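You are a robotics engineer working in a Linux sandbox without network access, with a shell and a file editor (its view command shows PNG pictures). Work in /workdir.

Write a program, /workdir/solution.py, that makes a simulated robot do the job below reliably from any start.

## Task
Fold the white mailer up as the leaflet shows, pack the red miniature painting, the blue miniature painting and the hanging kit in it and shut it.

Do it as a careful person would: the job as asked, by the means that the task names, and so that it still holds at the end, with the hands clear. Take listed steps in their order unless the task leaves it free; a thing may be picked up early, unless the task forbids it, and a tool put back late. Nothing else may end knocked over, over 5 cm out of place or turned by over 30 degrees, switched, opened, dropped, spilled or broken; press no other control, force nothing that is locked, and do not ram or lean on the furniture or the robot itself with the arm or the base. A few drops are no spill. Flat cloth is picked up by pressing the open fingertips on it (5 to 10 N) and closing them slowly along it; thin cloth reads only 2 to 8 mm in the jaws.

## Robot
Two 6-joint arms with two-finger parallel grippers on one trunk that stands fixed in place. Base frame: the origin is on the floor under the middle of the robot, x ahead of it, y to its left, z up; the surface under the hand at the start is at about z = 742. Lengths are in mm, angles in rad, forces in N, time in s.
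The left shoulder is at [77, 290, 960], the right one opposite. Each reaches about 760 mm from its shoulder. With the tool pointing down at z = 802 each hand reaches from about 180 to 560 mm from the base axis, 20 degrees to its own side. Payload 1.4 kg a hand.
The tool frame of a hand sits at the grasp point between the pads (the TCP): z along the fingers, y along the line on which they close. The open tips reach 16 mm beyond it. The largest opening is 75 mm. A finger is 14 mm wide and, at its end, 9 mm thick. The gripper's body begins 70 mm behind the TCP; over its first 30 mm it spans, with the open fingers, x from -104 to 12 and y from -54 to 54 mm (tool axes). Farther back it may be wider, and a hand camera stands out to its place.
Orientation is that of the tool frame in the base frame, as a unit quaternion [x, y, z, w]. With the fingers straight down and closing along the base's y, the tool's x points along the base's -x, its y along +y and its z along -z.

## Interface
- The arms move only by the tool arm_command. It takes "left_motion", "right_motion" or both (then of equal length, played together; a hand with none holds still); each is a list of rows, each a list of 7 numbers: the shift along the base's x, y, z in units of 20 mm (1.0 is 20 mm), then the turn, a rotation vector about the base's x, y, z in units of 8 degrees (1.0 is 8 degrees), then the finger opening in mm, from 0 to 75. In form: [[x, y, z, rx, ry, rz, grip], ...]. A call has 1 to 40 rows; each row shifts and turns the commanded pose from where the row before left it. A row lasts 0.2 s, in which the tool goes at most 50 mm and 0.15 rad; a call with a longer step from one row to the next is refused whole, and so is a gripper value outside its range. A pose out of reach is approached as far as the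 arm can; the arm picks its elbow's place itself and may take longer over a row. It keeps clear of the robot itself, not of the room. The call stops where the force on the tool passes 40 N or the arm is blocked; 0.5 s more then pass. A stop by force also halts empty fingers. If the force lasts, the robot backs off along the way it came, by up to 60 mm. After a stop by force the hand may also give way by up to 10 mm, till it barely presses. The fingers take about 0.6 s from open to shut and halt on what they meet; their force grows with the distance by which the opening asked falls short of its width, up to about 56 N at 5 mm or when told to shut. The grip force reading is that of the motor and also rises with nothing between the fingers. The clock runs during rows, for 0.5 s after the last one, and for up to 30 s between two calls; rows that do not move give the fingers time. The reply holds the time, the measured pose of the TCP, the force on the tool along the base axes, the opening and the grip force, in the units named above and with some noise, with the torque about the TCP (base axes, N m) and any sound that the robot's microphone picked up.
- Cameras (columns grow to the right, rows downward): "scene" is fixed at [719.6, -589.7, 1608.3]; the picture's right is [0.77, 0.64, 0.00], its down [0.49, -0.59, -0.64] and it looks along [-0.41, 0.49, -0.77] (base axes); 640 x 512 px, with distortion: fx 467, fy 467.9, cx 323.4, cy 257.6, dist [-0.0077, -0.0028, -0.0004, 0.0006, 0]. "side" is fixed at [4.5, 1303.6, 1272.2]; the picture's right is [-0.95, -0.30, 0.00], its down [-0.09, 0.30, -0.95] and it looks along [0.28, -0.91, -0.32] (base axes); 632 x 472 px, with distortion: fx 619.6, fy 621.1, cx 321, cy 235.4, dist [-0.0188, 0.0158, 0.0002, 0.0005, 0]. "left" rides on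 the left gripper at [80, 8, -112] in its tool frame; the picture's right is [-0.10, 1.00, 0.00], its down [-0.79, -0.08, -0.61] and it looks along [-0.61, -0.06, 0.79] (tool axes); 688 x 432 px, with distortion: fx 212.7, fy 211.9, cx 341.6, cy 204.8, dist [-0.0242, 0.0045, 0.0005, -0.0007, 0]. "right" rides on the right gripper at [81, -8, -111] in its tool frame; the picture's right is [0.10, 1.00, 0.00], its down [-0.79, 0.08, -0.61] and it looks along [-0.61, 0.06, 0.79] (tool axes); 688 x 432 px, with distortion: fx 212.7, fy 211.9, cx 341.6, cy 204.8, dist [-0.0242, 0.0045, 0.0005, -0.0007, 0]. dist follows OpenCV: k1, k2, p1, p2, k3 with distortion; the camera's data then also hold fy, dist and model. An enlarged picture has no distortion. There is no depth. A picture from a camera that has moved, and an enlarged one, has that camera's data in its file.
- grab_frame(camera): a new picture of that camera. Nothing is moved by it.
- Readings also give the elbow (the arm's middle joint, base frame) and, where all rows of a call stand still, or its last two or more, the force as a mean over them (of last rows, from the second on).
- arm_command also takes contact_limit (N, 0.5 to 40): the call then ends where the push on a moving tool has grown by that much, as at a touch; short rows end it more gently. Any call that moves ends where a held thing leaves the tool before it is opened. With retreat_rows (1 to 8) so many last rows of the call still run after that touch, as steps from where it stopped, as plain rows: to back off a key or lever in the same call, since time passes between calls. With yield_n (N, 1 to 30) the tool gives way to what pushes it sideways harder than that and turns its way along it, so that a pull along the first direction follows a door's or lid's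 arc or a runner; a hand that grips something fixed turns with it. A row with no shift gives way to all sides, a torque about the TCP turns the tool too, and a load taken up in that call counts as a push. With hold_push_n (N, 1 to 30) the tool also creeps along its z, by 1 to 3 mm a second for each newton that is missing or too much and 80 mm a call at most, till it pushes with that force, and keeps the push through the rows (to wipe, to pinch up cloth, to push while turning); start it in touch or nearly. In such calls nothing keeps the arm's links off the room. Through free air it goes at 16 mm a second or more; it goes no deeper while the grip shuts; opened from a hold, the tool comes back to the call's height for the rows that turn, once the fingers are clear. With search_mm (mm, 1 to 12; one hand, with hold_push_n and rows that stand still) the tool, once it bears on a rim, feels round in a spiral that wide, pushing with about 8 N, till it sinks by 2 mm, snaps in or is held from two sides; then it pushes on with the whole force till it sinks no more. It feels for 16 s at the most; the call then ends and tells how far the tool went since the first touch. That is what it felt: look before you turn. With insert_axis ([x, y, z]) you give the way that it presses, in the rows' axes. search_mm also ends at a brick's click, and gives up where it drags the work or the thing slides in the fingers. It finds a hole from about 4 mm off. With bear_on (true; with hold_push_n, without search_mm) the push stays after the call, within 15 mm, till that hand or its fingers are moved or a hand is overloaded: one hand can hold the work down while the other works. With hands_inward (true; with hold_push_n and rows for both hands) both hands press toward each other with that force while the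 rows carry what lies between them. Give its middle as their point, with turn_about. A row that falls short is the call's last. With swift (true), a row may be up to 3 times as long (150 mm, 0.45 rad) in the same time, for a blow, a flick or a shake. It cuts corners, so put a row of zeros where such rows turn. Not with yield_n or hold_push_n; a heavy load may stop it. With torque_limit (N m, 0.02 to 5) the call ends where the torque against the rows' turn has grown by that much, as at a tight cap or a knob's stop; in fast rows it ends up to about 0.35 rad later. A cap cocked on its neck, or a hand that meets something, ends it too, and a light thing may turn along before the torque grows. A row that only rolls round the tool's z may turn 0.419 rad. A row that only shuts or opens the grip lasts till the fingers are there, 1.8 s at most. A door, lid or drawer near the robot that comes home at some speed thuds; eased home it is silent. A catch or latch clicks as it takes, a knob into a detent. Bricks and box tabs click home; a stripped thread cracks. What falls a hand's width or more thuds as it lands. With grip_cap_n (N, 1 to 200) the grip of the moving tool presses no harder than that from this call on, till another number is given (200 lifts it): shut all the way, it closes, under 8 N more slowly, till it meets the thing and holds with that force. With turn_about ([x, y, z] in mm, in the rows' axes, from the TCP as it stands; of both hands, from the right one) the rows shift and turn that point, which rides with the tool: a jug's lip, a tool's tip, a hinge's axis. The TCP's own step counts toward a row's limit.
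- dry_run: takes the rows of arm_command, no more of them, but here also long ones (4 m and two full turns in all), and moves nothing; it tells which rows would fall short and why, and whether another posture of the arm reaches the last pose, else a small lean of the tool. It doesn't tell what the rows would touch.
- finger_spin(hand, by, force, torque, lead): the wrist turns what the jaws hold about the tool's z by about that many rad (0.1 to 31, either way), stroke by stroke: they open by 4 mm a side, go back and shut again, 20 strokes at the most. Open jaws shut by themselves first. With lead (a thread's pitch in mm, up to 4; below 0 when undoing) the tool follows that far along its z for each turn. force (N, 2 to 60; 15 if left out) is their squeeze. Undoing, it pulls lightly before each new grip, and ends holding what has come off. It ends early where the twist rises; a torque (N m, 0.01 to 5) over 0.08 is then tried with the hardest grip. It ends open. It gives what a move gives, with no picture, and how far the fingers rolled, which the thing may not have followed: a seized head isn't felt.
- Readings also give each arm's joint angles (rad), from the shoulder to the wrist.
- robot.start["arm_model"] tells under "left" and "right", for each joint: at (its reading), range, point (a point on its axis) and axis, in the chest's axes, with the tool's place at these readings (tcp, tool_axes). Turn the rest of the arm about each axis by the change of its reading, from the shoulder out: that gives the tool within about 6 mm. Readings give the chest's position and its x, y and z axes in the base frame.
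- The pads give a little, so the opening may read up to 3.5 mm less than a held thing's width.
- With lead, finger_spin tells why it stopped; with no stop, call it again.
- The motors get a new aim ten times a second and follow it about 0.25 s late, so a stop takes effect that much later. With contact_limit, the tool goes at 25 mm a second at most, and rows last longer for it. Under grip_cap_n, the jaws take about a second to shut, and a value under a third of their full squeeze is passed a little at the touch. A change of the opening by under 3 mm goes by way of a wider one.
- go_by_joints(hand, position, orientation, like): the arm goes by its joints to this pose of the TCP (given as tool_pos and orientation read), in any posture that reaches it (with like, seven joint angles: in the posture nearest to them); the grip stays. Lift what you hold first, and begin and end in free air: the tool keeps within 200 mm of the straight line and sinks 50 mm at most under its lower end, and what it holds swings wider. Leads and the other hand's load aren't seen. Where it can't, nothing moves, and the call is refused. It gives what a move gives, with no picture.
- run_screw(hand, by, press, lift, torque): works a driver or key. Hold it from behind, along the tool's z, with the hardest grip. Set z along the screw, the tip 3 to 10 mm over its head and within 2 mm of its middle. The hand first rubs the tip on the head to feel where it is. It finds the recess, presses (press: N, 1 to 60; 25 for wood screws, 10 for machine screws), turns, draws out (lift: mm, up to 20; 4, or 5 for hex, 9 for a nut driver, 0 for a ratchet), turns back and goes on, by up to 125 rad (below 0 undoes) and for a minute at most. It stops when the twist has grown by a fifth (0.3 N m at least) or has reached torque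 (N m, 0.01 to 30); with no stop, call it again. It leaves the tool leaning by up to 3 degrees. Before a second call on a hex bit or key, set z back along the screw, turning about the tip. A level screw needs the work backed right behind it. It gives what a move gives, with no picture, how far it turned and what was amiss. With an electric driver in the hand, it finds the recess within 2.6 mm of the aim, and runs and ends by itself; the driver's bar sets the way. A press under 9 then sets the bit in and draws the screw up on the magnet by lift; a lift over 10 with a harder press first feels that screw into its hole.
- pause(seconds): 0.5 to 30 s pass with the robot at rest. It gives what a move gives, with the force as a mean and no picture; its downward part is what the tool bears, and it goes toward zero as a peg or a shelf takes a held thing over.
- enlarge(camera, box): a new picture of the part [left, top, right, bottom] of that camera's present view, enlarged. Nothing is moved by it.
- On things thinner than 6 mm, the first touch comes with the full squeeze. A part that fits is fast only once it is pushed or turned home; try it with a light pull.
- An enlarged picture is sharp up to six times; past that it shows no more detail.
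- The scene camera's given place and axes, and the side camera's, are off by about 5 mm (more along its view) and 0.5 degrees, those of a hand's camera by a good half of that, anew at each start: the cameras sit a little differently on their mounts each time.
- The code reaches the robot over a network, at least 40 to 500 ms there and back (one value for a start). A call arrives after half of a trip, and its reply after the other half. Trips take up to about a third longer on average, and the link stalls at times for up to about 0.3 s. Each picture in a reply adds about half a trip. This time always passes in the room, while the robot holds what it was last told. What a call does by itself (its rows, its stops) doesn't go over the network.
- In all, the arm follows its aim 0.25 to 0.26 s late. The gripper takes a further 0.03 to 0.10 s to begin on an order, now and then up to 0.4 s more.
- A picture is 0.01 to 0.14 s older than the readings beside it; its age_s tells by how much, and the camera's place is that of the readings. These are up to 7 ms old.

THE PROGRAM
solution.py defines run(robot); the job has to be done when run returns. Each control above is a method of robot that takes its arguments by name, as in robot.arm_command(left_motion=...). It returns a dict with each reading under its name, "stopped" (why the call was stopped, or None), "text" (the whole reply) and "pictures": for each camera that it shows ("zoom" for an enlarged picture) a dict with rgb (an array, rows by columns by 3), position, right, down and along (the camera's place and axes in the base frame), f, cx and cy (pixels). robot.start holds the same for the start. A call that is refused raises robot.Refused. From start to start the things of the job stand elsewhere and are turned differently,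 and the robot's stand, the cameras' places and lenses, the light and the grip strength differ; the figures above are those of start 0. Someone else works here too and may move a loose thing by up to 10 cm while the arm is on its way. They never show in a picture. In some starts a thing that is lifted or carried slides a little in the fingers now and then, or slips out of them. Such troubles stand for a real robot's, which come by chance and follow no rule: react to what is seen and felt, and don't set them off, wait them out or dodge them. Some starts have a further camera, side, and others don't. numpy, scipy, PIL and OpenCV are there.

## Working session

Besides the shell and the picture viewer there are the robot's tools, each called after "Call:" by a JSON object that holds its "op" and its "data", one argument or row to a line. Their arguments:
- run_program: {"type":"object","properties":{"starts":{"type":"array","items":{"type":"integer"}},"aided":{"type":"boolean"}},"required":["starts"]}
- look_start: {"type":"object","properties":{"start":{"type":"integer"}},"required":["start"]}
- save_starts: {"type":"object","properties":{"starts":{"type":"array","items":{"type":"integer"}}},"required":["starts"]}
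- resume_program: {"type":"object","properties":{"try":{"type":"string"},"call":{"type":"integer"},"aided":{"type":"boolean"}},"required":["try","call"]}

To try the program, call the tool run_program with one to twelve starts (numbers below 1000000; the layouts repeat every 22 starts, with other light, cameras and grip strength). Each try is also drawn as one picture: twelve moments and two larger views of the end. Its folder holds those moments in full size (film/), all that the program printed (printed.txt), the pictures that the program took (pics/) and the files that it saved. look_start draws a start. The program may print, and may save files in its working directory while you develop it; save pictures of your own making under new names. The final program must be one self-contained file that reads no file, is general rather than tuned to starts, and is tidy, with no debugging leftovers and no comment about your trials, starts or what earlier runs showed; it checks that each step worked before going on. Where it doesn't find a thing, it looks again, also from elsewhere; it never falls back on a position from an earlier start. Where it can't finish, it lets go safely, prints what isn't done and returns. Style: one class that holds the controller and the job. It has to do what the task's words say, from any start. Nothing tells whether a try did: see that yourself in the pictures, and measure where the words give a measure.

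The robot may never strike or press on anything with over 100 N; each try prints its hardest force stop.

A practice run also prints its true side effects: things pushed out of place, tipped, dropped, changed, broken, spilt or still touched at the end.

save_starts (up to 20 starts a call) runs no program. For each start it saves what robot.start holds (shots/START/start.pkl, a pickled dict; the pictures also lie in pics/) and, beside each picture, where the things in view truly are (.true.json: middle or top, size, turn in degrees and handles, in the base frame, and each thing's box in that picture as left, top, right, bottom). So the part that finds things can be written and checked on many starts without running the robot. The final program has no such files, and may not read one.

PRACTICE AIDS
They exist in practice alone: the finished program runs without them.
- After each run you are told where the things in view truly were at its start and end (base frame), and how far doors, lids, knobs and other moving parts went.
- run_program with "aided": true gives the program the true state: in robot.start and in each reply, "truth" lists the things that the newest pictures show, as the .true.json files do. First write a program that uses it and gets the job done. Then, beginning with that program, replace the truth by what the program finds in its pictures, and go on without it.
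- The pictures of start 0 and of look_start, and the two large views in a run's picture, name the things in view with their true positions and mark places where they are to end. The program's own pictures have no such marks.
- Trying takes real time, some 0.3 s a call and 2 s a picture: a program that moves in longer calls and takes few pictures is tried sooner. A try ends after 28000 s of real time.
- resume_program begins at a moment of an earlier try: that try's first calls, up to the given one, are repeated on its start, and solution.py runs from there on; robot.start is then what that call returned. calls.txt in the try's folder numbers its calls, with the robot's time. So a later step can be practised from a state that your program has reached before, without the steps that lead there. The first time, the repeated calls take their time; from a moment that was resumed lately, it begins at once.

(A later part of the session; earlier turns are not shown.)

View /tmp/v.png

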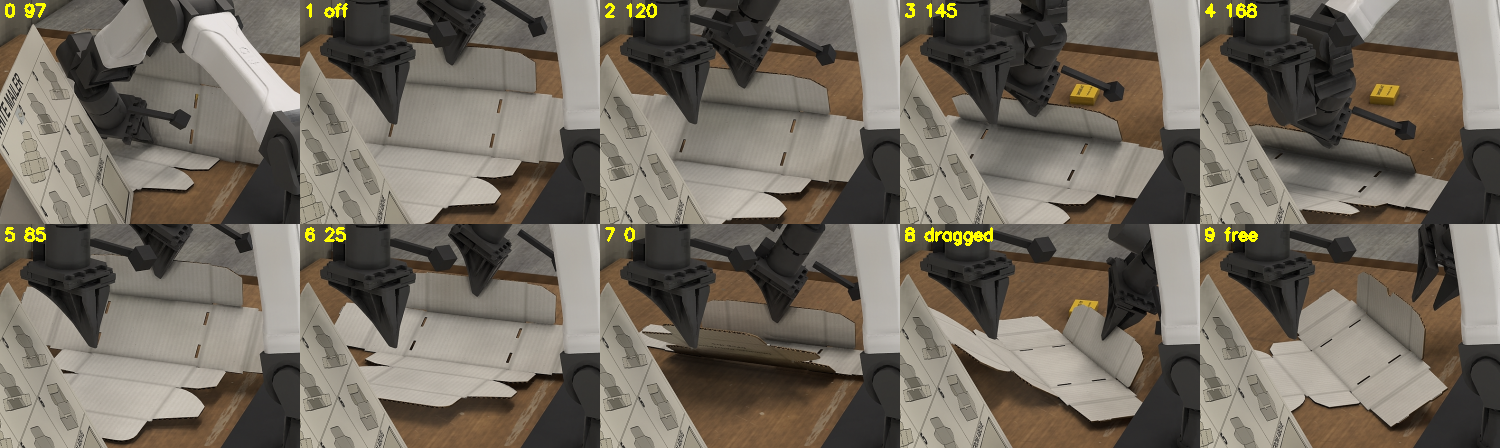

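```bash
cd /workdir; ls; wc -l src/*.py dev/*.py; cat src/a_head.py src/b_ctl.py
```

```text
dev
pics
runs
shots
solution.py
src
start0
summ.py
v
   119 src/a_head.py
   234 src/b_ctl.py
   168 src/c_eye.py
    34 src/d_cal.py
    45 src/e_fold.py
    65 dev/card.py
    46 dev/col.py
    43 dev/geo.py
    72 dev/h.py
    93 dev/lib.py
     3 dev/mk.py
    13 dev/outl.py
    41 dev/pl.py
    18 dev/rect.py
    94 dev/rig.py
   600 dev/sol.py
     8 dev/t1.py
    14 dev/t10.py
     9 dev/t11.py
    20 dev/t12.py
    33 dev/t13.py
    11 dev/t14.py
    16 dev/t15.py
    27 dev/t16.py
    13 dev/t2.py
    27 dev/t3.py
    14 dev/t4.py
    17 dev/t5.py
    28 dev/t6.py
    19 dev/t7.py
    14 dev/t8.py
    17 dev/t9.py
    22 dev/view.py
  1997 total
"""Folds the white mailer, packs the two paintings and the hanging kit into it and shuts it.

Room frame: x to the robot's right, y ahead of it, z up from the table (mm, degrees).
Mailer frame: origin under the middle of its floor, x to its right wall, y to its back wall.
"""
import itertools
import re
from collections import namedtuple

import cv2
import numpy as np
from scipy.ndimage import map_coordinates
from scipy.signal import fftconvolve
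from scipy.spatial.distance import cdist
from scipy.spatial.transform import Rotation


def rot(vector):
    return cv2.Rodrigues(np.array(vector, float))[0]


def unrot(matrix):
    return Rotation.from_matrix(matrix[:3, :3]).as_rotvec()


def spin(axis, degrees):
    return rot(np.eye(3)['xyz'.index(axis)] * np.radians(degrees))


def pose(turn, place):
    matrix = np.eye(4)
    matrix[:3, :3], matrix[:3, 3] = turn, place
    return matrix


def flat(x, y, heading=0.0):
    """A pose on the table."""
    return pose(spin('z', heading), (x, y, 0))


def unflat(matrix):
    return np.array([matrix[0, 3], matrix[1, 3], np.degrees(np.arctan2(matrix[1, 0], matrix[0, 0]))])


def carry(matrix, points):
    return np.asarray(points, float) @ matrix[:3, :3].T + matrix[:3, 3]


def polar(radius, degrees):
    return radius * np.array([np.cos(np.radians(degrees)), np.sin(np.radians(degrees))])


def wrap(degrees, period=360):
    return (degrees + period / 2) % period - period / 2


def refine(misses, guess, rounds, soft):
    """Least squares that heeds misses beyond `soft` less and less. Gives the fit, its misses and its weight matrix."""
    guess = np.array(guess, float)
    for _ in range(rounds):
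        now = misses(guess)
        heed = 1 / np.sqrt(1 + (now / soft) ** 2)
        slopes = np.array([(misses(guess + 0.01 * unit) - now) * 100 * heed for unit in np.eye(len(guess))])
        weight = slopes @ slopes.T + 1e-6 * np.eye(len(guess))
        guess -= np.linalg.solve(weight, slopes @ (now * heed))
    return guess, misses(guess), weight


def mirrored(half):
    return half + [(-x, y) for x, y in half[::-1] if x]


inv = np.linalg.inv
norm = np.linalg.norm

HANDS = ('left', 'right')
SIGN = {'left': -1, 'right': 1}
OTHER = {'left': 'right', 'right': 'left'}
ROOM = pose(spin('z', -90), (0, 0, 742))  # the room frame in the robot's base frame
JOINTS = [0, 1, 3, 4, 5, 6]
SPRINGS = np.array([80, 80, 80, 10, 10, 10])  # stiffness of the joints, N m per rad
FRICTION = np.radians([.15, .35, .22, .25, .23, .2])  # the lag that their friction causes
DOWN = np.array([[0., -1, 0], [-1, 0, 0], [0, 0, -1]])  # fingers down, camera toward the robot
TIP = 16.0  # from the TCP to the fingertips
PAD = 8.4  # thickness of a fingertip
CARD = 2.8
WALL = 73.0

# The blank, panel by panel: parent, a point of the crease, its axis, outline when flat.
PANELS = {
    'floor': (None, (0, 0), (1, 0), mirrored([(93.5, -56.5), (93.5, 56.5)])),
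    'front': ('floor', (0, -56.5), (-1, 0), mirrored(
        [(0, -118.6), (5.4, -120), (9.6, -124), (11.1, -129.6), (90.3, -129.6), (90.3, -56.5)])),
    'back': ('floor', (0, 56.5), (1, 0), mirrored([(90.3, 56.5), (90.3, 130.2)])),
    'lid': ('back', (0, 130), (1, 0), mirrored([(82.6, 130), (82.6, 240.5)])),
    'flap': ('lid', (0, 240.5), (1, 0), mirrored(
        [(77.3, 240.5), (77.3, 286.3), (76, 293), (71.3, 300.7), (64, 305.6), (55, 307.3)]))}
SIDE_PANELS = {
    'front ear': ('front', 90, [(90, -127.5), (117.5, -125.8), (142.2, -111.8), (142.2, -64.2), (138.3, -60.3),
                                (90, -60.3)]),
    'back ear': ('back', 90, [(90, 60.3), (138.3, 60.3), (142.2, 64.2), (142.2, 111.8), (117.5, 125.8), (90, 127.5)]),
    'outer': ('floor', 93.5, [(93.5, -58), (166.5, -58), (166.5, 58), (93.5, 58)]),
    'top': ('outer', 166.5, [(166.5, -53.7), (173, -53.7), (173, 53.7), (166.5, 53.7)]),
    'inner': ('top', 173, [(173, -53.5), (244, -50.7), (244, -41), (247, -38.5), (247, -21), (244, -18.5),
                           (244, 18.5), (247, 21), (247, 38.5), (244, 41), (244, 50.7), (173, 53.5)]),
    'wing': ('lid', 82.6, [(82.6, 132.8), (92.7, 134.3), (105, 139), (113, 144), (121, 150.6), (135, 164.8),
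                           (146, 179.6), (145.8, 210.8), (82.6, 233.6)])}
PANELS.update({
    f'{hand} {name}': (f'{hand} {parent}' if parent in SIDE_PANELS else parent, (SIGN[hand] * crease, 0),
                       (0, -SIGN[hand]), [(SIGN[hand] * x, y) for x, y in outline][::SIGN[hand]])
    for hand in HANDS for name, (parent, crease, outline) in SIDE_PANELS.items()})
LID_PANELS = ['lid', 'flap', 'left wing', 'right wing']

# A stop on a hand's way: pose, opening, the force to push with, and where across the jaws that force acts.
Stop = namedtuple('Stop', 'pose opening push across', defaults=(None, (0, 0, 0), 0.0))

GOODS = {'red miniature painting': (75, 52, 16), 'blue miniature painting': (75, 52, 16), 'hanging kit': (70, 44, 16)}


class Packer:
    """The controller of both arms, their eyes, and the job."""

    def __init__(self, robot):
        self.robot = robot
        self.reading = {key: value for key, value in robot.start.items() if key != 'pictures'}
        self.chain = {hand: self.read_chain(robot.start, hand) for hand in HANDS}
        self.errors = {hand: np.zeros(24) for hand in HANDS}
        self.command = {hand: self.read_pose(hand) for hand in HANDS}
        self.grip = {hand: min(75.0, self.reading[f'{hand}_width']) for hand in HANDS}
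        self.droop = {hand: np.zeros(6) for hand in HANDS}
        self.adrift = False  # a call ended early, so the commanded poses are known only roughly
        self.box = None  # the mailer's pose
        self.bend = dict.fromkeys(PANELS, 0.0)  # the angle of each panel's crease
        self.goods = {}

    # ------------------------------------------------------------ kinematics

    @staticmethod
    def read_chain(start, hand):
        model = start['arm_model'][hand]
        chest = inv(ROOM) @ pose(np.eye(3), start['chest position'])
        axes = np.array(model['axis'], float)[JOINTS] @ chest[:3, :3].T
        tool = pose(Rotation.from_matrix(np.array(model['tool_axes']).T).as_matrix(), model['tcp'])
        return {'at': np.array(model['at'])[JOINTS], 'range': np.array(model['range'])[JOINTS],
                'points': carry(chest, np.array(model['point'])[JOINTS]),
                'axes': axes / norm(axes, axis=1)[:, None], 'tool': chest @ tool}

    def forward(self, hand, joints):
        """The tool's pose, the joints' axes and a point on each, as the motors have them."""
        chain, link, axes, points = self.chain[hand], np.eye(4), [], []
        for axis, point, angle in zip(chain['axes'], chain['points'], joints - chain['at']):
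            axes.append(link[:3, :3] @ axis)
            points.append(carry(link, point))
            turn = rot(axis * angle)
            link = link @ pose(turn, point - turn @ point)
        return link @ chain['tool'], np.array(axes), np.array(points)

    def inverse(self, hand, goal, joints=None):
        """Joint angles for a pose, and the miss that is left."""
        limits = self.chain[hand]['range']
        joints = np.array([0.5, 0.5, 1.4, 1.0, 1.55, 0.5]) if joints is None else joints.copy()
        for _ in range(60):
            tool, axes, points = self.forward(hand, joints)
            miss = np.r_[goal[:3, 3] - tool[:3, 3], 200 * unrot(goal[:3, :3] @ tool[:3, :3].T)]
            if norm(miss) < 0.05:
                break
            jacobian = np.vstack([np.cross(axes, tool[:3, 3] - points).T, 200 * axes.T])
            step = np.linalg.solve(jacobian.T @ jacobian + 25 * np.eye(6), jacobian.T @ miss)
            before = joints
            joints = np.clip(joints + step * min(1, 0.4 / np.abs(step).max()), limits[:, 0] + .06, limits[:, 1] - .06)
            if np.abs(joints - before).max() < 1e-4:
                break
        return joints, norm(miss)

    def true_pose(self, hand, joints, errors=None):
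        """The tool's pose with the joints' offsets, their sag and the shoulder's misplacement."""
        errors = self.errors[hand] if errors is None else errors
        tool, axes, points = self.forward(hand, joints)
        order = np.arange(6)[:, None]
        levers = (carry(tool, (-44, 0, -110)) - points + (order < 3) * (points[3] - points)
                  + (order < 2) * 1.3 * (points[2] - points))
        load = (axes * np.cross(levers, (0, 0, -1))).sum(1) / 100
        turn, middle = rot(np.radians(errors[12:15])), np.array([0, 400, 0])
        shoulder = pose(turn, middle - turn @ middle + errors[15:18])
        return shoulder @ self.forward(hand, joints + np.radians(errors[:6] + errors[6:12] * load))[0]

    def read_pose(self, hand):
        turn = Rotation.from_quat(self.reading[f'{hand}_orientation']).as_matrix()
        return inv(ROOM) @ pose(turn, self.reading[f'{hand}_tool_pos'])

    def read_joints(self, hand):
        return self.inverse(hand, self.read_pose(hand), np.array(self.reading[f'{hand}_joint angles'])[JOINTS])[0]

    def where(self, hand):
        return self.true_pose(hand, self.read_joints(hand))

    def motor_joints(self, hand, goal):
        """The readings at which the tool truly is at the goal, or as near as it gets, and the miss."""
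        joints, asked = None, goal
        for _ in range(3):
            joints, miss = self.inverse(hand, asked, joints)
            asked = goal @ inv(self.true_pose(hand, joints)) @ self.forward(hand, joints)[0]
        return joints, miss

    def wind_up(self, hand, joints, push, across=0.0):
        """How far beyond their angles the soft joints must be sent for a fingertip to push with a force."""
        tool, axes, points = self.forward(hand, joints)
        return np.cross(axes, carry(tool, (0, -SIGN[hand] * across, TIP)) - points) @ push / 1000 / SPRINGS

    def order_pose(self, hand, joints):
        limits = self.chain[hand]['range']
        return self.forward(hand, np.clip(joints, limits[:, 0] + .06, limits[:, 1] - .06))[0]

    @staticmethod
    def aim(hand, place, lean=0.0, pitch=0.0, roll=0.0, across=0.0, back=0.0):
        """A tool pose, written for the right hand and mirrored for the left.

        The fingertips point inward by lean and ahead by pitch; roll turns the camera outward. The point that
        comes to the place lies level with the tips, `across` from the middle of the jaws (outward at roll 0)
        and `back` toward the camera.
        """
        turn = spin('y', lean) @ spin('x', pitch) @ spin('z', roll) @ DOWN
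        goal = pose(turn, np.array(place, float) - turn @ (back, -across, TIP))
        return goal if hand == 'right' else np.diag([-1., 1, 1, 1]) @ goal @ np.diag([1., -1, 1, 1])

    @staticmethod
    def finger_points(opening, spacing=9):
        points = []
        for z in np.arange(TIP, -67, -spacing):
            slope = np.interp(-z, (-16, 15, 37, 49), (-6, -35, -59, -98))
            thick = np.interp(-z, (-16, 55), (PAD, 21))
            points += [(x, side * (opening / 2 + depth), z) for side in (-1, 1) for depth in (0, thick)
                       for x in np.linspace(slope, 6, int((6 - slope) / spacing) + 2)]
        return np.array(points)

    def hull(self, hand, goal, opening):
        """The arm at a pose as parts made of balls (middles, radius); None if it is out of reach."""
        joints, miss = self.inverse(hand, goal)
        if miss > 1:
            return None
        _, axes, points = self.forward(hand, joints)

        def block(low, high):
            return carry(goal, list(itertools.product(*(np.linspace(a, b, int((b - a) / 15) + 2)
                                                        for a, b in zip(low, high)))))

        return {'fingers': (carry(goal, self.finger_points(opening)), 0),
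                'body': (block((-101, -51, -97), (9, 51, -73)), 4),
                'camera': (block((76, -17, -134), (100, 17, -110)), 4),
                'bracket': (carry(goal, np.linspace((-20, 0, -150), (80, 0, -135), 8)), 10),
                'motor': (carry(goal, np.linspace((-44, 0, -110), (-44, 0, -200), 7)), 32),
                'wrist': (np.r_[np.linspace(points[4] - 20 * axes[4], points[4], 3),
                                np.linspace(points[3] - 20 * axes[3], points[3] + 20 * axes[3], 4)], 35),
                'forearm': (np.linspace(points[2], points[3], 12), 30)}

    @staticmethod
    def gap(one, other):
        """The distance between two hulls."""
        return min(cdist(a, b).min() - r - s for a, r in one.values() for b, s in other.values())

    @staticmethod
    def trunk_gap(hull):
        low, high = np.array([-400, -110, 98]), np.array([400, 145, 131])
        return min(norm(np.maximum(0, np.maximum(low - points, points - high)), axis=1).min() - radius
                   for part, (points, radius) in hull.items() if part != 'forearm')

    # ------------------------------------------------------------ motion

    def call(self, control, **arguments):
        reply = getattr(self.robot, control)(**arguments)
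        self.reading.update({key: value for key, value in reply.items() if key != 'pictures'})
        return reply

    def rows(self, hand, stops, step, turn):
        rows, here, grip = [], self.command[hand], self.grip[hand]
        for goal, opening in stops:
            grip = grip if opening is None else opening
            shift = ROOM[:3, :3] @ (goal[:3, 3] - here[:3, 3])
            twist = ROOM[:3, :3] @ unrot(goal[:3, :3] @ here[:3, :3].T)
            count = int(max(1, np.ceil(norm(shift) / step), np.ceil(norm(twist) / turn)))
            rows += [[*(shift / count / 20).tolist(), *(np.degrees(twist) / count / 8).tolist(), float(grip)]] * count
            here = goal
        return rows

    def play(self, stops, step=30, turn=0.13, **options):
        """Takes the motors through their stops; False if the call ended early."""
        rows = {hand: self.rows(hand, path, step, turn) for hand, path in stops.items()}
        count = max(map(len, rows.values()))
        rows = {hand: part + [[0.0] * 6 + part[-1][6:]] * (count - len(part)) for hand, part in rows.items()}
        for first in range(0, count, 40):
            motions = {f'{hand}_motion': part[first:first + 40] for hand, part in rows.items()}
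            reply = self.call('arm_command', **motions, **options)
            short = re.search(r'\(row (\d+):[^)]*short by', reply['text'])
            for hand, part in rows.items():
                for row in part[first:first + (int(short[1]) if short else 40)]:
                    twist, shift = np.radians(row[3:6]) * 8 @ ROOM[:3, :3], 20 * np.array(row[:3]) @ ROOM[:3, :3]
                    self.command[hand] = pose(rot(twist) @ self.command[hand][:3, :3], self.command[hand][:3, 3] + shift)
                    self.grip[hand] = row[6]
                if reply['stopped']:
                    self.command[hand] = self.read_pose(hand)
            if short or reply['stopped']:
                self.adrift = True
                return False
        return True

    def move(self, paths, frame=np.eye(4), settle=0, slack=30, **options):
        """Moves hands through true poses, given in the frame. A stop is a pose or a Stop."""
        stops, wanted, sent = {}, {}, {}
        for hand, path in paths.items():
            stops[hand], before = [], self.read_joints(hand)
            for stop in path if isinstance(path, list) else [path]:
                stop = Stop(*stop) if isinstance(stop, tuple) else Stop(stop)
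                wanted[hand], miss = self.motor_joints(hand, frame @ stop.pose)
                if miss > slack:
                    raise RuntimeError(f'a place is out of reach of the {hand} hand')
                sent[hand] = (wanted[hand] + self.lag(hand, wanted[hand] - before)
                              + self.wind_up(hand, wanted[hand], frame[:3, :3] @ stop.push, stop.across))
                stops[hand].append((self.order_pose(hand, sent[hand]), stop.opening))
                before = wanted[hand]
        arrived = self.play(stops, **options)
        for _ in range(settle):
            late = [hand for hand in paths
                    if norm((self.forward(hand, wanted[hand])[0] - self.read_pose(hand))[:3, 3]) > 1.2]
            if not late or not arrived:
                break
            for hand in late:
                sent[hand] += wanted[hand] - self.read_joints(hand)
            arrived = self.play({hand: [(self.order_pose(hand, sent[hand]), None)] for hand in late})
        return arrived

    def lag(self, hand, travel):
        """By how much the joints, held back by friction and weight, end short of their orders."""
        return self.droop[hand] + FRICTION * np.tanh(travel / 0.004)

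    def anchor(self, hand):
        """Orders a free hand to its own place in absolute terms, so that its commanded pose is known exactly."""
        goal = self.order_pose(hand, self.read_joints(hand) + self.droop[hand])
        place = ROOM @ goal
        self.call('go_by_joints', hand=hand, position=place[:3, 3].tolist(),
                  orientation=Rotation.from_matrix(place[:3, :3]).as_quat().tolist(),
                  like=self.reading[f'{hand}_joint angles'])
        self.command[hand] = goal

    def shift(self, offsets, opening=None, **options):
        """Moves hands by offsets in the room, from where they were last sent."""
        return self.play({hand: [(pose(np.eye(3), offset) @ self.command[hand], opening)]
                          for hand, offset in offsets.items()}, **options)

    def jaws(self, hand, opening, force=200):
        """Opens or shuts the jaws and tells how wide they then are."""
        self.play({hand: [(self.command[hand], opening)] * 2}, grip_cap_n=force)
        return self.reading[f'{hand}_width']
```

```bash
cd /workdir; cat src/c_eye.py src/d_cal.py src/e_fold.py
```

```text
    # ------------------------------------------------------------ pictures

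    def picture(self, camera):
        view = dict(self.call('grab_frame', camera=camera)['pictures'][camera], camera=camera)
        turn = Rotation.from_matrix(np.array([view['right'], view['down'], view['along']]).T).as_matrix()
        view['pose'] = inv(ROOM) @ pose(turn, view['position'])
        if camera in HANDS:
            view['joints'], view['mount'] = self.read_joints(camera), inv(self.read_pose(camera)) @ view['pose']
            view['pose'] = self.camera_pose(view, self.errors[camera])
        view['colour'] = view['rgb'].astype(np.float32)
        return view

    def camera_pose(self, view, errors):
        mount = view['mount'] @ pose(rot(np.radians(errors[18:21])), errors[21:24])
        return self.true_pose(view['camera'], view['joints'], errors) @ mount

    @staticmethod
    def project(view, points, camera=None):
        """Pixels of points; those behind the lens or far out of its field land far off the picture."""
        camera = view['pose'] if camera is None else camera
        local = (np.asarray(points, float) - camera[:3, 3]) @ camera[:3, :3]
        depth = np.maximum(local[..., 2], 1e-3)
        x, y = np.clip(local[..., 0] / depth, -50, 50), np.clip(local[..., 1] / depth, -50, 50)
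        k1, k2, p1, p2, k3 = view.get('dist', (0, 0, 0, 0, 0))
        r2 = np.minimum(x * x + y * y, 5)
        gain = 1 + r2 * (k1 + r2 * (k2 + r2 * k3))
        x, y = x * gain + 2 * p1 * x * y + p2 * (r2 + 2 * x * x), y * gain + p1 * (r2 + 2 * y * y) + 2 * p2 * x * y
        return np.stack([view['f'] * x + view['cx'], view.get('fy', view['f']) * y + view['cy']], -1)

    @staticmethod
    def sample(view, pixels):
        """Colours at pixels; black off the picture."""
        where = [pixels[..., 1], pixels[..., 0]]
        return np.stack([map_coordinates(view['colour'][..., band], where, order=1) for band in range(3)], -1)

    @staticmethod
    def warmth(colour):
        return (colour[..., 0] - colour[..., 2]) / (colour.sum(-1) + 10)

    def is_wood(self, colour):
        return (self.warmth(colour) > 0.095) & (colour[..., 0] > 45)

    def is_card(self, colour):
        return (np.abs(self.warmth(colour)) < 0.085) & (colour[..., 2] > 85)

    # ------------------------------------------------------------ the mailer's shape

    @staticmethod
    def panel_poses(bend):
        """For each panel, the motion that takes it from the flat blank's middle plane to its place."""
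        poses = {}
        for name, (parent, point, axis, _) in PANELS.items():
            turn, point = rot(np.radians(bend[name]) * np.r_[axis, 0.]), np.r_[point, 0.]
            above = poses[parent] if parent else pose(np.eye(3), (0, 0, CARD / 2))
            poses[name] = above @ pose(turn, point - turn @ point)
        return poses

    @staticmethod
    def rim(name, spacing):
        """Points along a panel's outline, and the outline's direction at each."""
        outline = np.array(PANELS[name][3], float)
        points, directions = [], []
        for start, end in zip(outline, np.roll(outline, -1, 0)):
            length = norm(end - start)
            count = max(1, int(length / spacing)) if length > 5 else 0
            points += [np.r_[start + (end - start) * (index + .5) / count, 0] for index in range(count)]
            directions += [np.r_[end - start, 0] / length] * count
        return np.array(points), np.array(directions)

    def silhouette(self, view, box, bend, camera=None):
        """Where the mailer's outline shows in a view: panel, point on it, pixel and outward direction."""
        poses = {name: box @ motion for name, motion in self.panel_poses(bend).items()}
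        eye = (view['pose'] if camera is None else camera)[:3, 3]
        size = np.array(view['rgb'].shape[1::-1])
        cover, found = np.zeros(size[::-1], np.uint8), []
        for name, motion in poses.items():
            points, directions = self.rim(name, 4)
            pixels = self.project(view, carry(motion, points), camera)
            along = self.project(view, carry(motion, points + directions), camera) - pixels
            outward = np.c_[-along[:, 1], along[:, 0]] / (norm(along, axis=1)[:, None] + 1e-9)
            outward *= np.sign(carry(inv(motion), eye)[2])
            rise = self.project(view, carry(motion, points + (0, 0, 1)), camera) - pixels
            points[:, 2] = np.sign((rise * outward).sum(1)) * CARD / 2
            pixels = self.project(view, carry(motion, points), camera)
            cv2.fillPoly(cover, [np.round(pixels).astype(np.int32)], 1)
            found.append((np.full(len(points), name, object), points, pixels, outward))
        names, points, pixels, outward = map(np.concatenate, zip(*found))
        keep = ((pixels > 6) & (pixels < size - 7)).all(1)
        for distance in (3, 5):
            beyond = np.clip(np.round(pixels + distance * outward).astype(int), 0, size - 1)
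            keep &= cover[beyond[:, 1], beyond[:, 0]] == 0
        return names[keep], points[keep], pixels[keep], outward[keep]

    def edges(self, view, pixels, outward, reach):
        """Seeks the step from card to table along each direction; tells where it was found and how far off."""
        offsets = np.arange(-reach - 4, reach + 4.01, 0.5)
        colour = self.sample(view, pixels[:, None] + offsets[None, :, None] * outward[:, None])
        step = colour[:, 6:-10, 2] - colour[:, 10:-6, 2]
        fitting = (self.warmth(colour[:, 2:-14]) < 0.08) & self.is_wood(colour[:, 16:])
        score = np.where(fitting, step / (1 + (offsets[8:-8] / reach) ** 2), 0)
        rows, best = np.arange(len(pixels)), score.argmax(1)
        found = (score[rows, best] > 14) & (best > 0) & (best < score.shape[1] - 1)
        best = np.clip(best, 1, score.shape[1] - 2)
        before, peak, after = (step[rows, best + index] for index in (-1, 0, 1))
        fine = np.clip((before - after) / (2 * (before - 2 * peak + after) - 1e-6), -1, 1)
        return found, offsets[8:-8][best] + fine / 2

    def search_blank(self, views):
        """The flat blank's rough pose, and how well it matches (0 to 1)."""
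        cell = 5
        xs, ys = np.arange(-700, 701, cell), np.arange(50, 901, cell)
        grid = np.stack(np.meshgrid(xs, ys, [CARD]), -1)[:, :, 0]
        colours = [self.sample(view, self.project(view, grid)) for view in views]
        votes = sum(self.is_card(colour).astype(float) - self.is_wood(colour) for colour in colours)
        votes = np.clip(votes, -1, 1)
        matches = []
        for heading in range(-180, 180, 4):
            shape = np.zeros((141, 141), np.uint8)
            for *_, outline in PANELS.values():
                corners = np.array(outline) @ spin('z', heading)[:2, :2].T / cell + 70
                cv2.fillPoly(shape, [np.round(corners).astype(np.int32)], 1)
            border = cv2.dilate(shape, np.ones((13, 13))) - shape
            score = fftconvolve(votes, (shape / shape.sum() - border / border.sum())[::-1, ::-1], 'same') / 2
            row, column = np.unravel_index(score.argmax(), score.shape)
            matches.append((score[row, column], xs[column], ys[row], heading))
        score, *place = max(matches)
        return flat(*place), score

    def fit_camera(self, view):
        """The camera's pose in the frame of the flat blank, with a weight matrix; None if the fit is poor."""
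        camera = inv(self.box) @ view['pose']
        for reach in (28, 16, 8, 4, 3):
            names, points, pixels, outward = self.silhouette(view, np.eye(4), self.bend, camera)
            found, offsets = self.edges(view, pixels, outward, reach)
            found &= ~np.isin(names, LID_PANELS)
            if found.sum() < 60:
                return None
            points, outward = points[found] + (0, 0, CARD / 2), outward[found]
            seen = pixels[found] + offsets[found, None] * outward

            def misses(change):
                moved = camera @ pose(rot(change[:3] / 200), change[3:])
                return ((self.project(view, points, moved) - seen) * outward).sum(1)

            change, left, weight = refine(misses, np.zeros(6), 5, reach / 6)
            camera = camera @ pose(rot(change[:3] / 200), change[3:])
        if np.median(np.abs(left)) > 0.4:
            return None
        spread = inv(weight) + np.diag([.3, .3, .3, .4, .4, .4]) ** 2
        return camera, inv(np.linalg.cholesky(spread))

    def fit_errors(self, sightings):
        """Fits the errors of both arms and the blank's pose to the camera poses that the blank revealed."""
        expected = np.repeat([1.5, .6, .7, 4, .3, 2.5], [6, 6, 3, 3, 3, 3])

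        def misses(guess):
            errors, box = dict(zip(HANDS, guess[3:].reshape(2, 24))), flat(*guess[:3])
            parts = [errors[hand] / expected for hand in HANDS]
            for view, camera, weight in sightings:
                gap = inv(box @ camera) @ self.camera_pose(view, errors[view['camera']])
                parts.append(weight @ np.r_[200 * unrot(gap), gap[:3, 3]])
            return np.concatenate(parts)

        guess = refine(misses, np.r_[unflat(self.box), self.errors['left'], self.errors['right']], 1, 1e3)[0]
        guess, left, _ = refine(misses, guess, 3, 3)
        self.box, self.errors = flat(*guess[:3]), dict(zip(HANDS, guess[3:].reshape(2, 24)))
        return norm(left[48:].reshape(-1, 6), axis=1)

    # ------------------------------------------------------------ getting ready

    def rest_pose(self, hand):
        return self.aim(hand, (290, 330, 205), 0, 0, 20)

    def calibrate(self):
        """Finds the flat blank, then learns the errors of arms and cameras by viewing it from many sides."""
        for hand in HANDS:
            self.anchor(hand)
        self.move({hand: (self.rest_pose(hand), 75) for hand in HANDS})
        views = [self.picture(camera) for camera in (*HANDS, 'scene')]
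        self.box, match = self.search_blank(views)
        if match < 0.4:
            raise RuntimeError('the flat mailer is not to be seen')
        stands = [((170, 400, 150), 0, 0, 90), ((100, 410, 110), 35, 10, 90), ((130, 460, 120), 10, 30, 45),
                  ((240, 380, 110), -25, 15, 20), ((130, 340, 100), 10, 0, -30), ((90, 330, 90), 45, 0, 0),
                  ((150, 280, 120), 5, -28, 85), ((130, 330, 150), 0, -12, 30)]
        sightings, views = [], views[:2]
        for count, stand in enumerate([None] + stands):
            if stand:
                self.move({hand: self.aim(hand, *stand) for hand in HANDS})
                for hand in HANDS:
                    wanted = self.motor_joints(hand, self.aim(hand, *stand))[0]
                    self.droop[hand] += np.clip(wanted - self.read_joints(hand), -.015, .015) / count
                views = [self.picture(hand) for hand in HANDS]
            fits = [(view, self.fit_camera(view)) for view in views]
            sightings += [(view, *fit) for view, fit in fits if fit]
            if sightings:
                left = self.fit_errors(sightings)
        self.note('calibrated', len(sightings), left, *map(np.degrees,self.droop.values()), unflat(self.box))

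    def note(self, *words):
        pass


    # ------------------------------------------------------------ folding

    @staticmethod
    def sided(hand, x, y, heading=0.0):
        """A frame on the table, written for the right hand and mirrored for the left."""
        return flat(SIGN[hand] * x, y, SIGN[hand] * heading)

    def press(self, hand, goal, frame, push, opening=None, across=0.0):
        """Comes down on a pose from just above it, then builds up a downward push without sliding."""
        self.move({hand: (pose(np.eye(3), (0, 0, 12)) @ goal, opening)}, frame, settle=2)
        self.move({hand: [pose(np.eye(3), (0, 0, -6)) @ goal] * 3}, frame, step=7)
        self.move({hand: Stop(goal, None, (0, 0, -push), across)}, frame, step=8)

    def hold(self, hand, place, lean=0.0, pitch=0.0, roll=0.0, push=10):
        """Presses shut fingertips on the mailer's floor."""
        self.press(hand, self.aim(hand, (*place, 4), lean, pitch, roll, PAD * np.sign(lean)), self.box, push, 0)

    @staticmethod
    def on_side(outer, rolled, along, off):
        """(x, z) of a point on the right side's inner wall, `off` from its outer face."""
        whole = outer + rolled
        return (np.array([93.5, CARD / 2]) + polar(73, outer) + polar(6.5, outer + rolled / 2)
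                + polar(along, whole) + polar(off, whole - 90))

    def finger(self, hand, place, push, lean, pitch, roll):
        """A stop with the inner edge of the shut fingertips at (x, z), pushing with a force in that plane."""
        across = -PAD * np.sign(np.cos(np.radians(roll)))
        return Stop(self.aim(hand, (place[0], 0, place[1]), lean, pitch, roll, across), 0,
                    (SIGN[hand] * push[0], 0, push[1]), across)

    def behind(self, hand, angle, normal, axial, *stance):
        """A stop with the fingers behind the edge of a wall whose crease is the frame's y axis."""
        place = polar(WALL, angle) + polar(CARD / 2, angle - 90) + (0, CARD / 2) - polar(18, max(90, angle))
        return self.finger(hand, place, polar(normal, angle + 90) - polar(axial, angle), *stance)

    def flick(self, hand, frame, edge, path, force, *stance):
        """Bends a flat panel up by pressing the fingers against its edge and lifting it by friction."""
        def at(place, push=(0, 0), lean=-3):
            return self.finger(hand, place, push, lean, *stance)

        self.move({hand: [at((edge + 8, 40)), at((edge + 8, 8))]}, frame, settle=1)
        self.move({hand: at((edge + 8, -4))}, frame, step=5)
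        self.move({hand: [at((edge, -1), (-force - 2, -4)), at((edge, -1), (-force, -4))]}, frame, step=12)
        self.move({hand: [at((edge, 10), (-force, 0))] + [at(*stop) for stop in path]}, frame, step=6)
```

```bash
cd /workdir; cat dev/h.py dev/t12.py dev/t15.py dev/pl.py; cat solution.py; cat v
```

```text
import sys,os,glob,pickle,subprocess
sys.path.insert(0,'/workdir/dev')
from sol import *
np.set_printoptions(precision=1,suppress=True,linewidth=170)
NAMES={'front wall':'front','back wall':'back','lid flap':'flap','tuck flap':'flap','lid':'lid'}
def pname(n):
    n=n.replace('white mailer','').strip()
    return NAMES.get(n,n.replace('outer wall','outer').replace('inner wall','inner').replace('wall top','top').replace('lid wing','wing'))
def sh(n): return {'front':'F','back':'B','lid':'L','flap':'T'}.get(n,''.join(w[0] for w in n.split()))
def room(t): return inv(ROOM)@pose(spin('z',t['yaw']),[*t['centre'][:2],742])
class Dev(Packer):
    KEEP=('robot','out','pics','marks')
    def __init__(s,robot,resume=None):
        s.out=open('log.txt','w',buffering=1);sys.stdout=s.out;s.pics=[];s.marks={}
        if resume:
            run,name=resume;f=glob.glob(f'/workdir/runs/{run:03d}_*/marks.pkl')[0]
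            s.marks=pickle.load(open(f,'rb'));s.__dict__.update(pickle.loads(s.marks[name]));s.robot=robot
            old=dict(s.reading);s.reading.update({k:v for k,v in robot.start.items() if k!='pictures'})
            print('resumed',name,s.n,[norm(np.subtract(old[h+'_tool_pos'],s.reading[h+'_tool_pos'])).round(1) for h in HANDS])
            s.marks={k:v for k,v in s.marks.items() if pickle.loads(v)['n']<=s.n}
        else:
            super().__init__(robot);s.n=0;s.tb=None;s.tang={}
    def mark(s,name):
        s.marks[name]=pickle.dumps({k:v for k,v in s.__dict__.items() if k not in s.KEEP});print(f'== {name} call {s.n} t={s.reading["time"]}')
        pickle.dump(s.marks,open('marks.pkl','wb'))
    def call(s,control,**a):
        r=super().call(control,**a);s.n+=1;s.last=r if control!='grab_frame' else None
        extra=[l for l in r.get('text','').split('\n') if any(w in l for w in('sound','short by','hear','click','thud'))]
        if r.get('stopped') or extra: print('   !!',s.n,r.get('stopped'),extra)
        if r.get('truth'):
            t=r['truth'];s.seen={pname(x['name']):x['now'] for x in t if 'now' in x};s.tang.update(s.seen)
            for x in t:
                if x['name']=='white mailer': s.tb=room(x);s.tilt=x['tilt']
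            s.things={x['name']:x for x in t}
        return r
    def picture(s,camera,tag=''):
        v=super().picture(camera)
        s.pics.append(dict({k:x for k,x in v.items() if k!='colour'},tag=tag or getattr(s,'tag',''),tb=s.tb,tang=dict(s.tang),seen=getattr(s,'seen',{}),things=getattr(s,'things',{}),box=s.box,bend=dict(s.bend),hands={h:(s.where(h),s.reading[h+'_width']) for h in HANDS}))
        return v
    def note(s,*w):
        if len(w)==2 and isinstance(w[1],str) and w[1] in HANDS: return s.rep(w[0],[w[1]])
        print('  ',*[round(x,2) if isinstance(x,float) else x for x in w])
    def zoom(s,cam='scene',X=(40,0,50),size=400,tag=''):
        if not hasattr(s,'fixed'): s.fixed={}
        if cam not in s.fixed: s.fixed[cam]={k:x for k,x in Packer.picture(s,cam).items() if k not in('colour',)}
        p=s.fixed[cam];X=carry(s.box,X);u=s.project(p,X);w=size*p['f']/norm(X-p['pose'][:3,3])/2
        H,W=p['rgb'].shape[:2];h=w*H/W;u=np.clip(u,[w,h],[W-w,H-h])
        r=s.call('enlarge',camera=cam,box=[int(b) for b in(u[0]-w,u[1]-h,u[0]+w,u[1]+h)])
        s.pics.append(dict(rgb=list(r['pictures'].values())[0]['rgb'],tag=tag,camera=cam+'z'));s.tr(tag)
    def tr(s,tag=''):
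        if s.tb is None: return
        print(f'    #{len(s.pics)-1} {tag}',*[f'{sh(k)}={v:.0f}'+('' if k in s.seen else '?') for k,v in s.tang.items() if abs(v)>=1],'| dM',unflat(inv(s.box)@getattr(s,'gauge',np.eye(4))@s.tb),f'tilt{s.tilt}' if s.tilt else '')
    def see(s,tag='',cam='side',**k):
        if cam in('side','scene'): s.zoom(cam,tag=tag,**k)
        else: s.picture(cam,tag);s.tr(tag)
    def rep(s,tag='',hands=HANDS):
        o=[]
        for h in hands:
            P=inv(s.box)@s.where(h);R=(ROOM@s.box)[:3,:3].T
            o.append(f"{h[0]}:{carry(P,(0,0,16))} e{s.box[:3,:3].T@(s.read_pose(h)-s.command[h])[:3,3]} F{R@np.array(s.reading[h+'_ft_force'])} w{s.reading[h+'_width']}")
        print(f"[{s.reading['time']:.0f}] {tag}",*o)
    def sync(s,cam='scene'):
        if not hasattr(s,'gauge'): s.gauge=s.box@inv(s.tb);return
        s.box=s.gauge@s.tb;s.box=flat(*unflat(s.box))
    def save(s):
        pickle.dump(dict(pics=s.pics),open('data.pkl','wb'));s.out.flush()
def main(robot,job,resume=None,cls=Dev):
    d=cls(robot,resume)
    try: job(d)
    except Exception:
        import traceback;traceback.print_exc(file=d.out)
    finally: d.save()
from sol import *
import pickle,json,glob,time,sys
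np.set_printoptions(precision=2,suppress=True,linewidth=170)
class Fake:
    def __init__(s,n): s.start=pickle.load(open(f'/workdir/shots/{n}/start.pkl','rb'))
    def grab_frame(s,camera): return {'pictures':{camera:s.start['pictures'][camera]}}
def truth(s):
    th={}
    for f in glob.glob(f'/workdir/shots/{s}/pics/*.true.json'):
        for t in json.load(open(f))['things']: th[t['name']]=t
    return th
def room(t): return inv(ROOM)@pose(spin('z',t['yaw']),[*t['centre'][:2],742])
if __name__=='__main__':
  for n in range(0,40):
    P=Packer(Fake(n));V=[P.picture(c) for c in('left','right','scene')];t=time.time()
    P.box,sc=P.search_blank(V);M=room(truth(n)['white mailer']);e0=unflat(P.box)-unflat(M)
    F=[P.fit_camera(v) for v in V[:2]]
    S=[(v,*f) for v,f in zip(V,F) if f]
    r=P.fit_errors(S) if S else None
    print(n,round(sc,2),e0,len(S),r,unflat(P.box)-unflat(M),round(time.time()-t,1))
from pl import *
LAY=[unflat(room(truth(n)['white mailer'])) for n in range(22)]
def mar(h,G,w=75):
    H=P.hull(h,G,w)
    if H is None:return -99,None
    q=P.inverse(h,G)[0];rg=P.chain[h]['range']
    return min(P.trunk_gap(H)-18,np.degrees(np.minimum(q-rg[:,0],rg[:,1]-q).min()-.06)*3,min(p[:,2].min()-r for k,(p,r) in H.items() if k!='fingers')),H
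if __name__=='__main__':
  for n,L in enumerate(LAY):
    M=flat(*L);out=[]
    for top in (44,38,32):
        best=max((min(mar(h,M@flat(0,-129.6,-90*SIGN[h])@P.pry_pose(h,l,p,r)[0])[0] for l in(2,-top)),h,r,p) for h in HANDS for r in(0,180) for p in(-30,-15,0,15,30))
        out.append(f'{best[0]:.0f} {best[1][0]} r{best[2]} p{best[3]}')
    best=max((min(mar(h,M@flat(0,-56.5,-90*SIGN[h])@aim(h,(x,0,z),l,p,r,37.5*np.cos(np.radians(r))))[0] for x,z,l in((85,7,30),(40,45,20),(-40,45,0))),h,r,p) for h in HANDS for r in(0,180) for p in(-30,-15,0,15,30))
    th=truth(n)
    print(n,L.round(),out,'stroke',f'{best[0]:.0f} {best[1][0]} r{best[2]} p{best[3]}',*[unflat(room(th[k]))[:2].round().astype(int) for k in GOODS])
from t12 import *
from h import sh
P=Packer(Fake(0));aim=P.aim
def pdist(F,o,X):
    Y=(X-F[:3,3])@F[:3,:3];o=np.array(o,float);e=np.roll(o,-1,0)-o
    d=Y[:,None,:2]-o[None];t=np.clip((d*e).sum(2)/(e*e).sum(1),0,1)
    dd=np.linalg.norm(d-t[...,None]*e,axis=2).min(1)
    a=o[None];b=np.roll(o,-1,0)[None];y=Y[:,None,1];x=Y[:,None,0]
    cr=((a[...,1]>y)!=(b[...,1]>y))&(x<a[...,0]+(y-a[...,1])*(b[...,0]-a[...,0])/(b[...,1]-a[...,1]+1e-9))
    ins=cr.sum(1)%2==1
    return np.hypot(np.where(ins,0,dd),Y[:,2])-1.4
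LONG={sh(k):k for k in PANELS}
def bends(a):
    b=dict.fromkeys(PANELS,0.)
    for k,v in a.items():
        for kk in ([k] if k in LONG else ['l'+k,'r'+k]): b[LONG[kk]]=v
    return b
CY=385
def check(h,G,w,ang={},other=None,skip=(),M=None):
    M=flat(0,CY) if M is None else M;H=P.hull(h,M@G,w)
    if H is None:return {'ik':-1}
    q=P.inverse(h,M@G)[0];rg=P.chain[h]['range']
    F=P.panel_poses(bends(ang));out={'slab':P.trunk_gap(H)-18,'lim':np.degrees(np.minimum(q-rg[:,0],rg[:,1]-q).min()-.06)*3}
    H['fingers']=(carry(M@G,P.finger_points(w,4)),0)
    out['table']=min(p[:,2].min()-r for k,(p,r) in H.items() if k!='fingers')
    z=H['fingers'][0][:,2].min()
    if z<-2: out['tipz']=z
    for k in PANELS:
        if sh(k) in skip or abs(F[k][2,2]-1)<1e-6:continue
        d,j=min((pdist(M@F[k],PANELS[k][3],p).min()-r,j) for j,(p,r) in H.items());out[sh(k)+'/'+j[:3]]=d
    if other is not None:
        O=P.hull(OTHER[h],M@other[0],other[1]);out['oth']=-99 if O is None else P.gap(H,O)-15
    return out
def brief(c,lim=12): return ' '.join(f'{k}:{v:.0f}' for k,v in c.items() if v<lim) or 'ok'
def scan(f,a,b,ok=10):
    print('     '+''.join(f'{j:>10}' for j in b))
    for i in a:
        row=''
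        for j in b:
            c=f(i,j);k=min(c,key=c.get);row+=f"{'.' if k=='ik' else 'ok' if c[k]>ok else k[:7]+str(round(c[k])):>10}"
        print(f'{i:>5}'+row)
import sys; sys.path.insert(0,'/workdir/dev')
from h import *
def run(robot): main(robot,job,(39,'held'))
def job(d):
    h='right';A=d.aim;p=30
    def G(rr,l,p,r):
        x,z=polar(rr,90-l);return flat(0,-56.5,-90)@A(h,(x,0,z),l,p,r)
    def grip(l,p,r):
        d.move({h:[(G(100,l,p,r),50)]},d.box);d.move({h:G(42,l,p,r)},d.box,settle=1);print(d.jaws(h,0))
    def drag(Q,l,p,r):
        d.move({h:[flat(*q)@G(42,l,p,r) for q in Q]},step=20,turn=.08);d.box=flat(*Q[-1]);d.rep('dragged',[h]);d.see('dragged',size=500)
    def free(l,p,r):
        d.jaws(h,40);d.move({h:G(110,l,p,r)},d.box);d.see('free',size=500);d.sync()
    fr=d.box@flat(0,56.5,-90)
    def F(phi,l,n=0,ax=0):
        x,z=polar(113,phi)+polar(42,90-l);f=polar(n,phi+90)-polar(ax,phi);return Stop(A(h,(x,0,z),l,p,0),None,(f[0],0,f[1]))
    k=dict(X=(0,60,60),size=500)
    d.move({h:[F(*a) for a in((30,0,1.5,1),(60,-5,2.5,2),(97,-8,4.5,8))]},fr,step=15,turn=.08);d.rep('97',[h]);d.see('97',**k)
    d.move({'left':[A('left',(25,0,8),48,0,0,PAD),A('left',(130,0,25),48),(inv(fr)@d.rest_pose('left'))]},fr,step=30);d.see('off',**k);d.mark('off')
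    for phi,l,n,ax in((120,-22,5.5,6),(145,-33,6,3),(168,-40,6.5,1)):
        d.move({h:F(phi,l,n,ax)},fr,step=15,turn=.08);d.rep(str(phi),[h]);d.see(str(phi),**k)
    d.mark('over')
    for phi,l,n in((140,-30,3),(110,-20,1),(85,-10,0),(55,0,0),(25,0,0),(0,-12,0)):
        d.move({h:F(phi,l,n)},fr,step=20,turn=.1)
        if phi in(85,25,0): d.rep(str(phi),[h]);d.see(str(phi),**k)
    d.mark('flipped')
    drag([(190,400,68),(140,380,40)],25,p,0);free(25,p,0);d.mark('turned')
#!/bin/bash
# usage: [R=run] [K=lastK] v [pics] [cols] [w]
if [ -n "$K" ]; then for r in $(ls -d /workdir/runs/* | tail -$K); do echo $r; tail -${N:-30} $r/log.txt; done; exit; fi
if [ -n "$R" ]; then r=$(ls -d /workdir/runs/$(printf %03d $R)_*); else r=$(ls -d /workdir/runs/* | tail -1); fi; n=$(basename $r | cut -d_ -f1); echo $r
[ -z "$Q" ] && cat $r/log.txt | tail -${N:-80}
rm -f /tmp/v.png; python3 /workdir/dev/view.py $((10#$n)) "${1:-all}" ${2:-4} ${3:-420}
```

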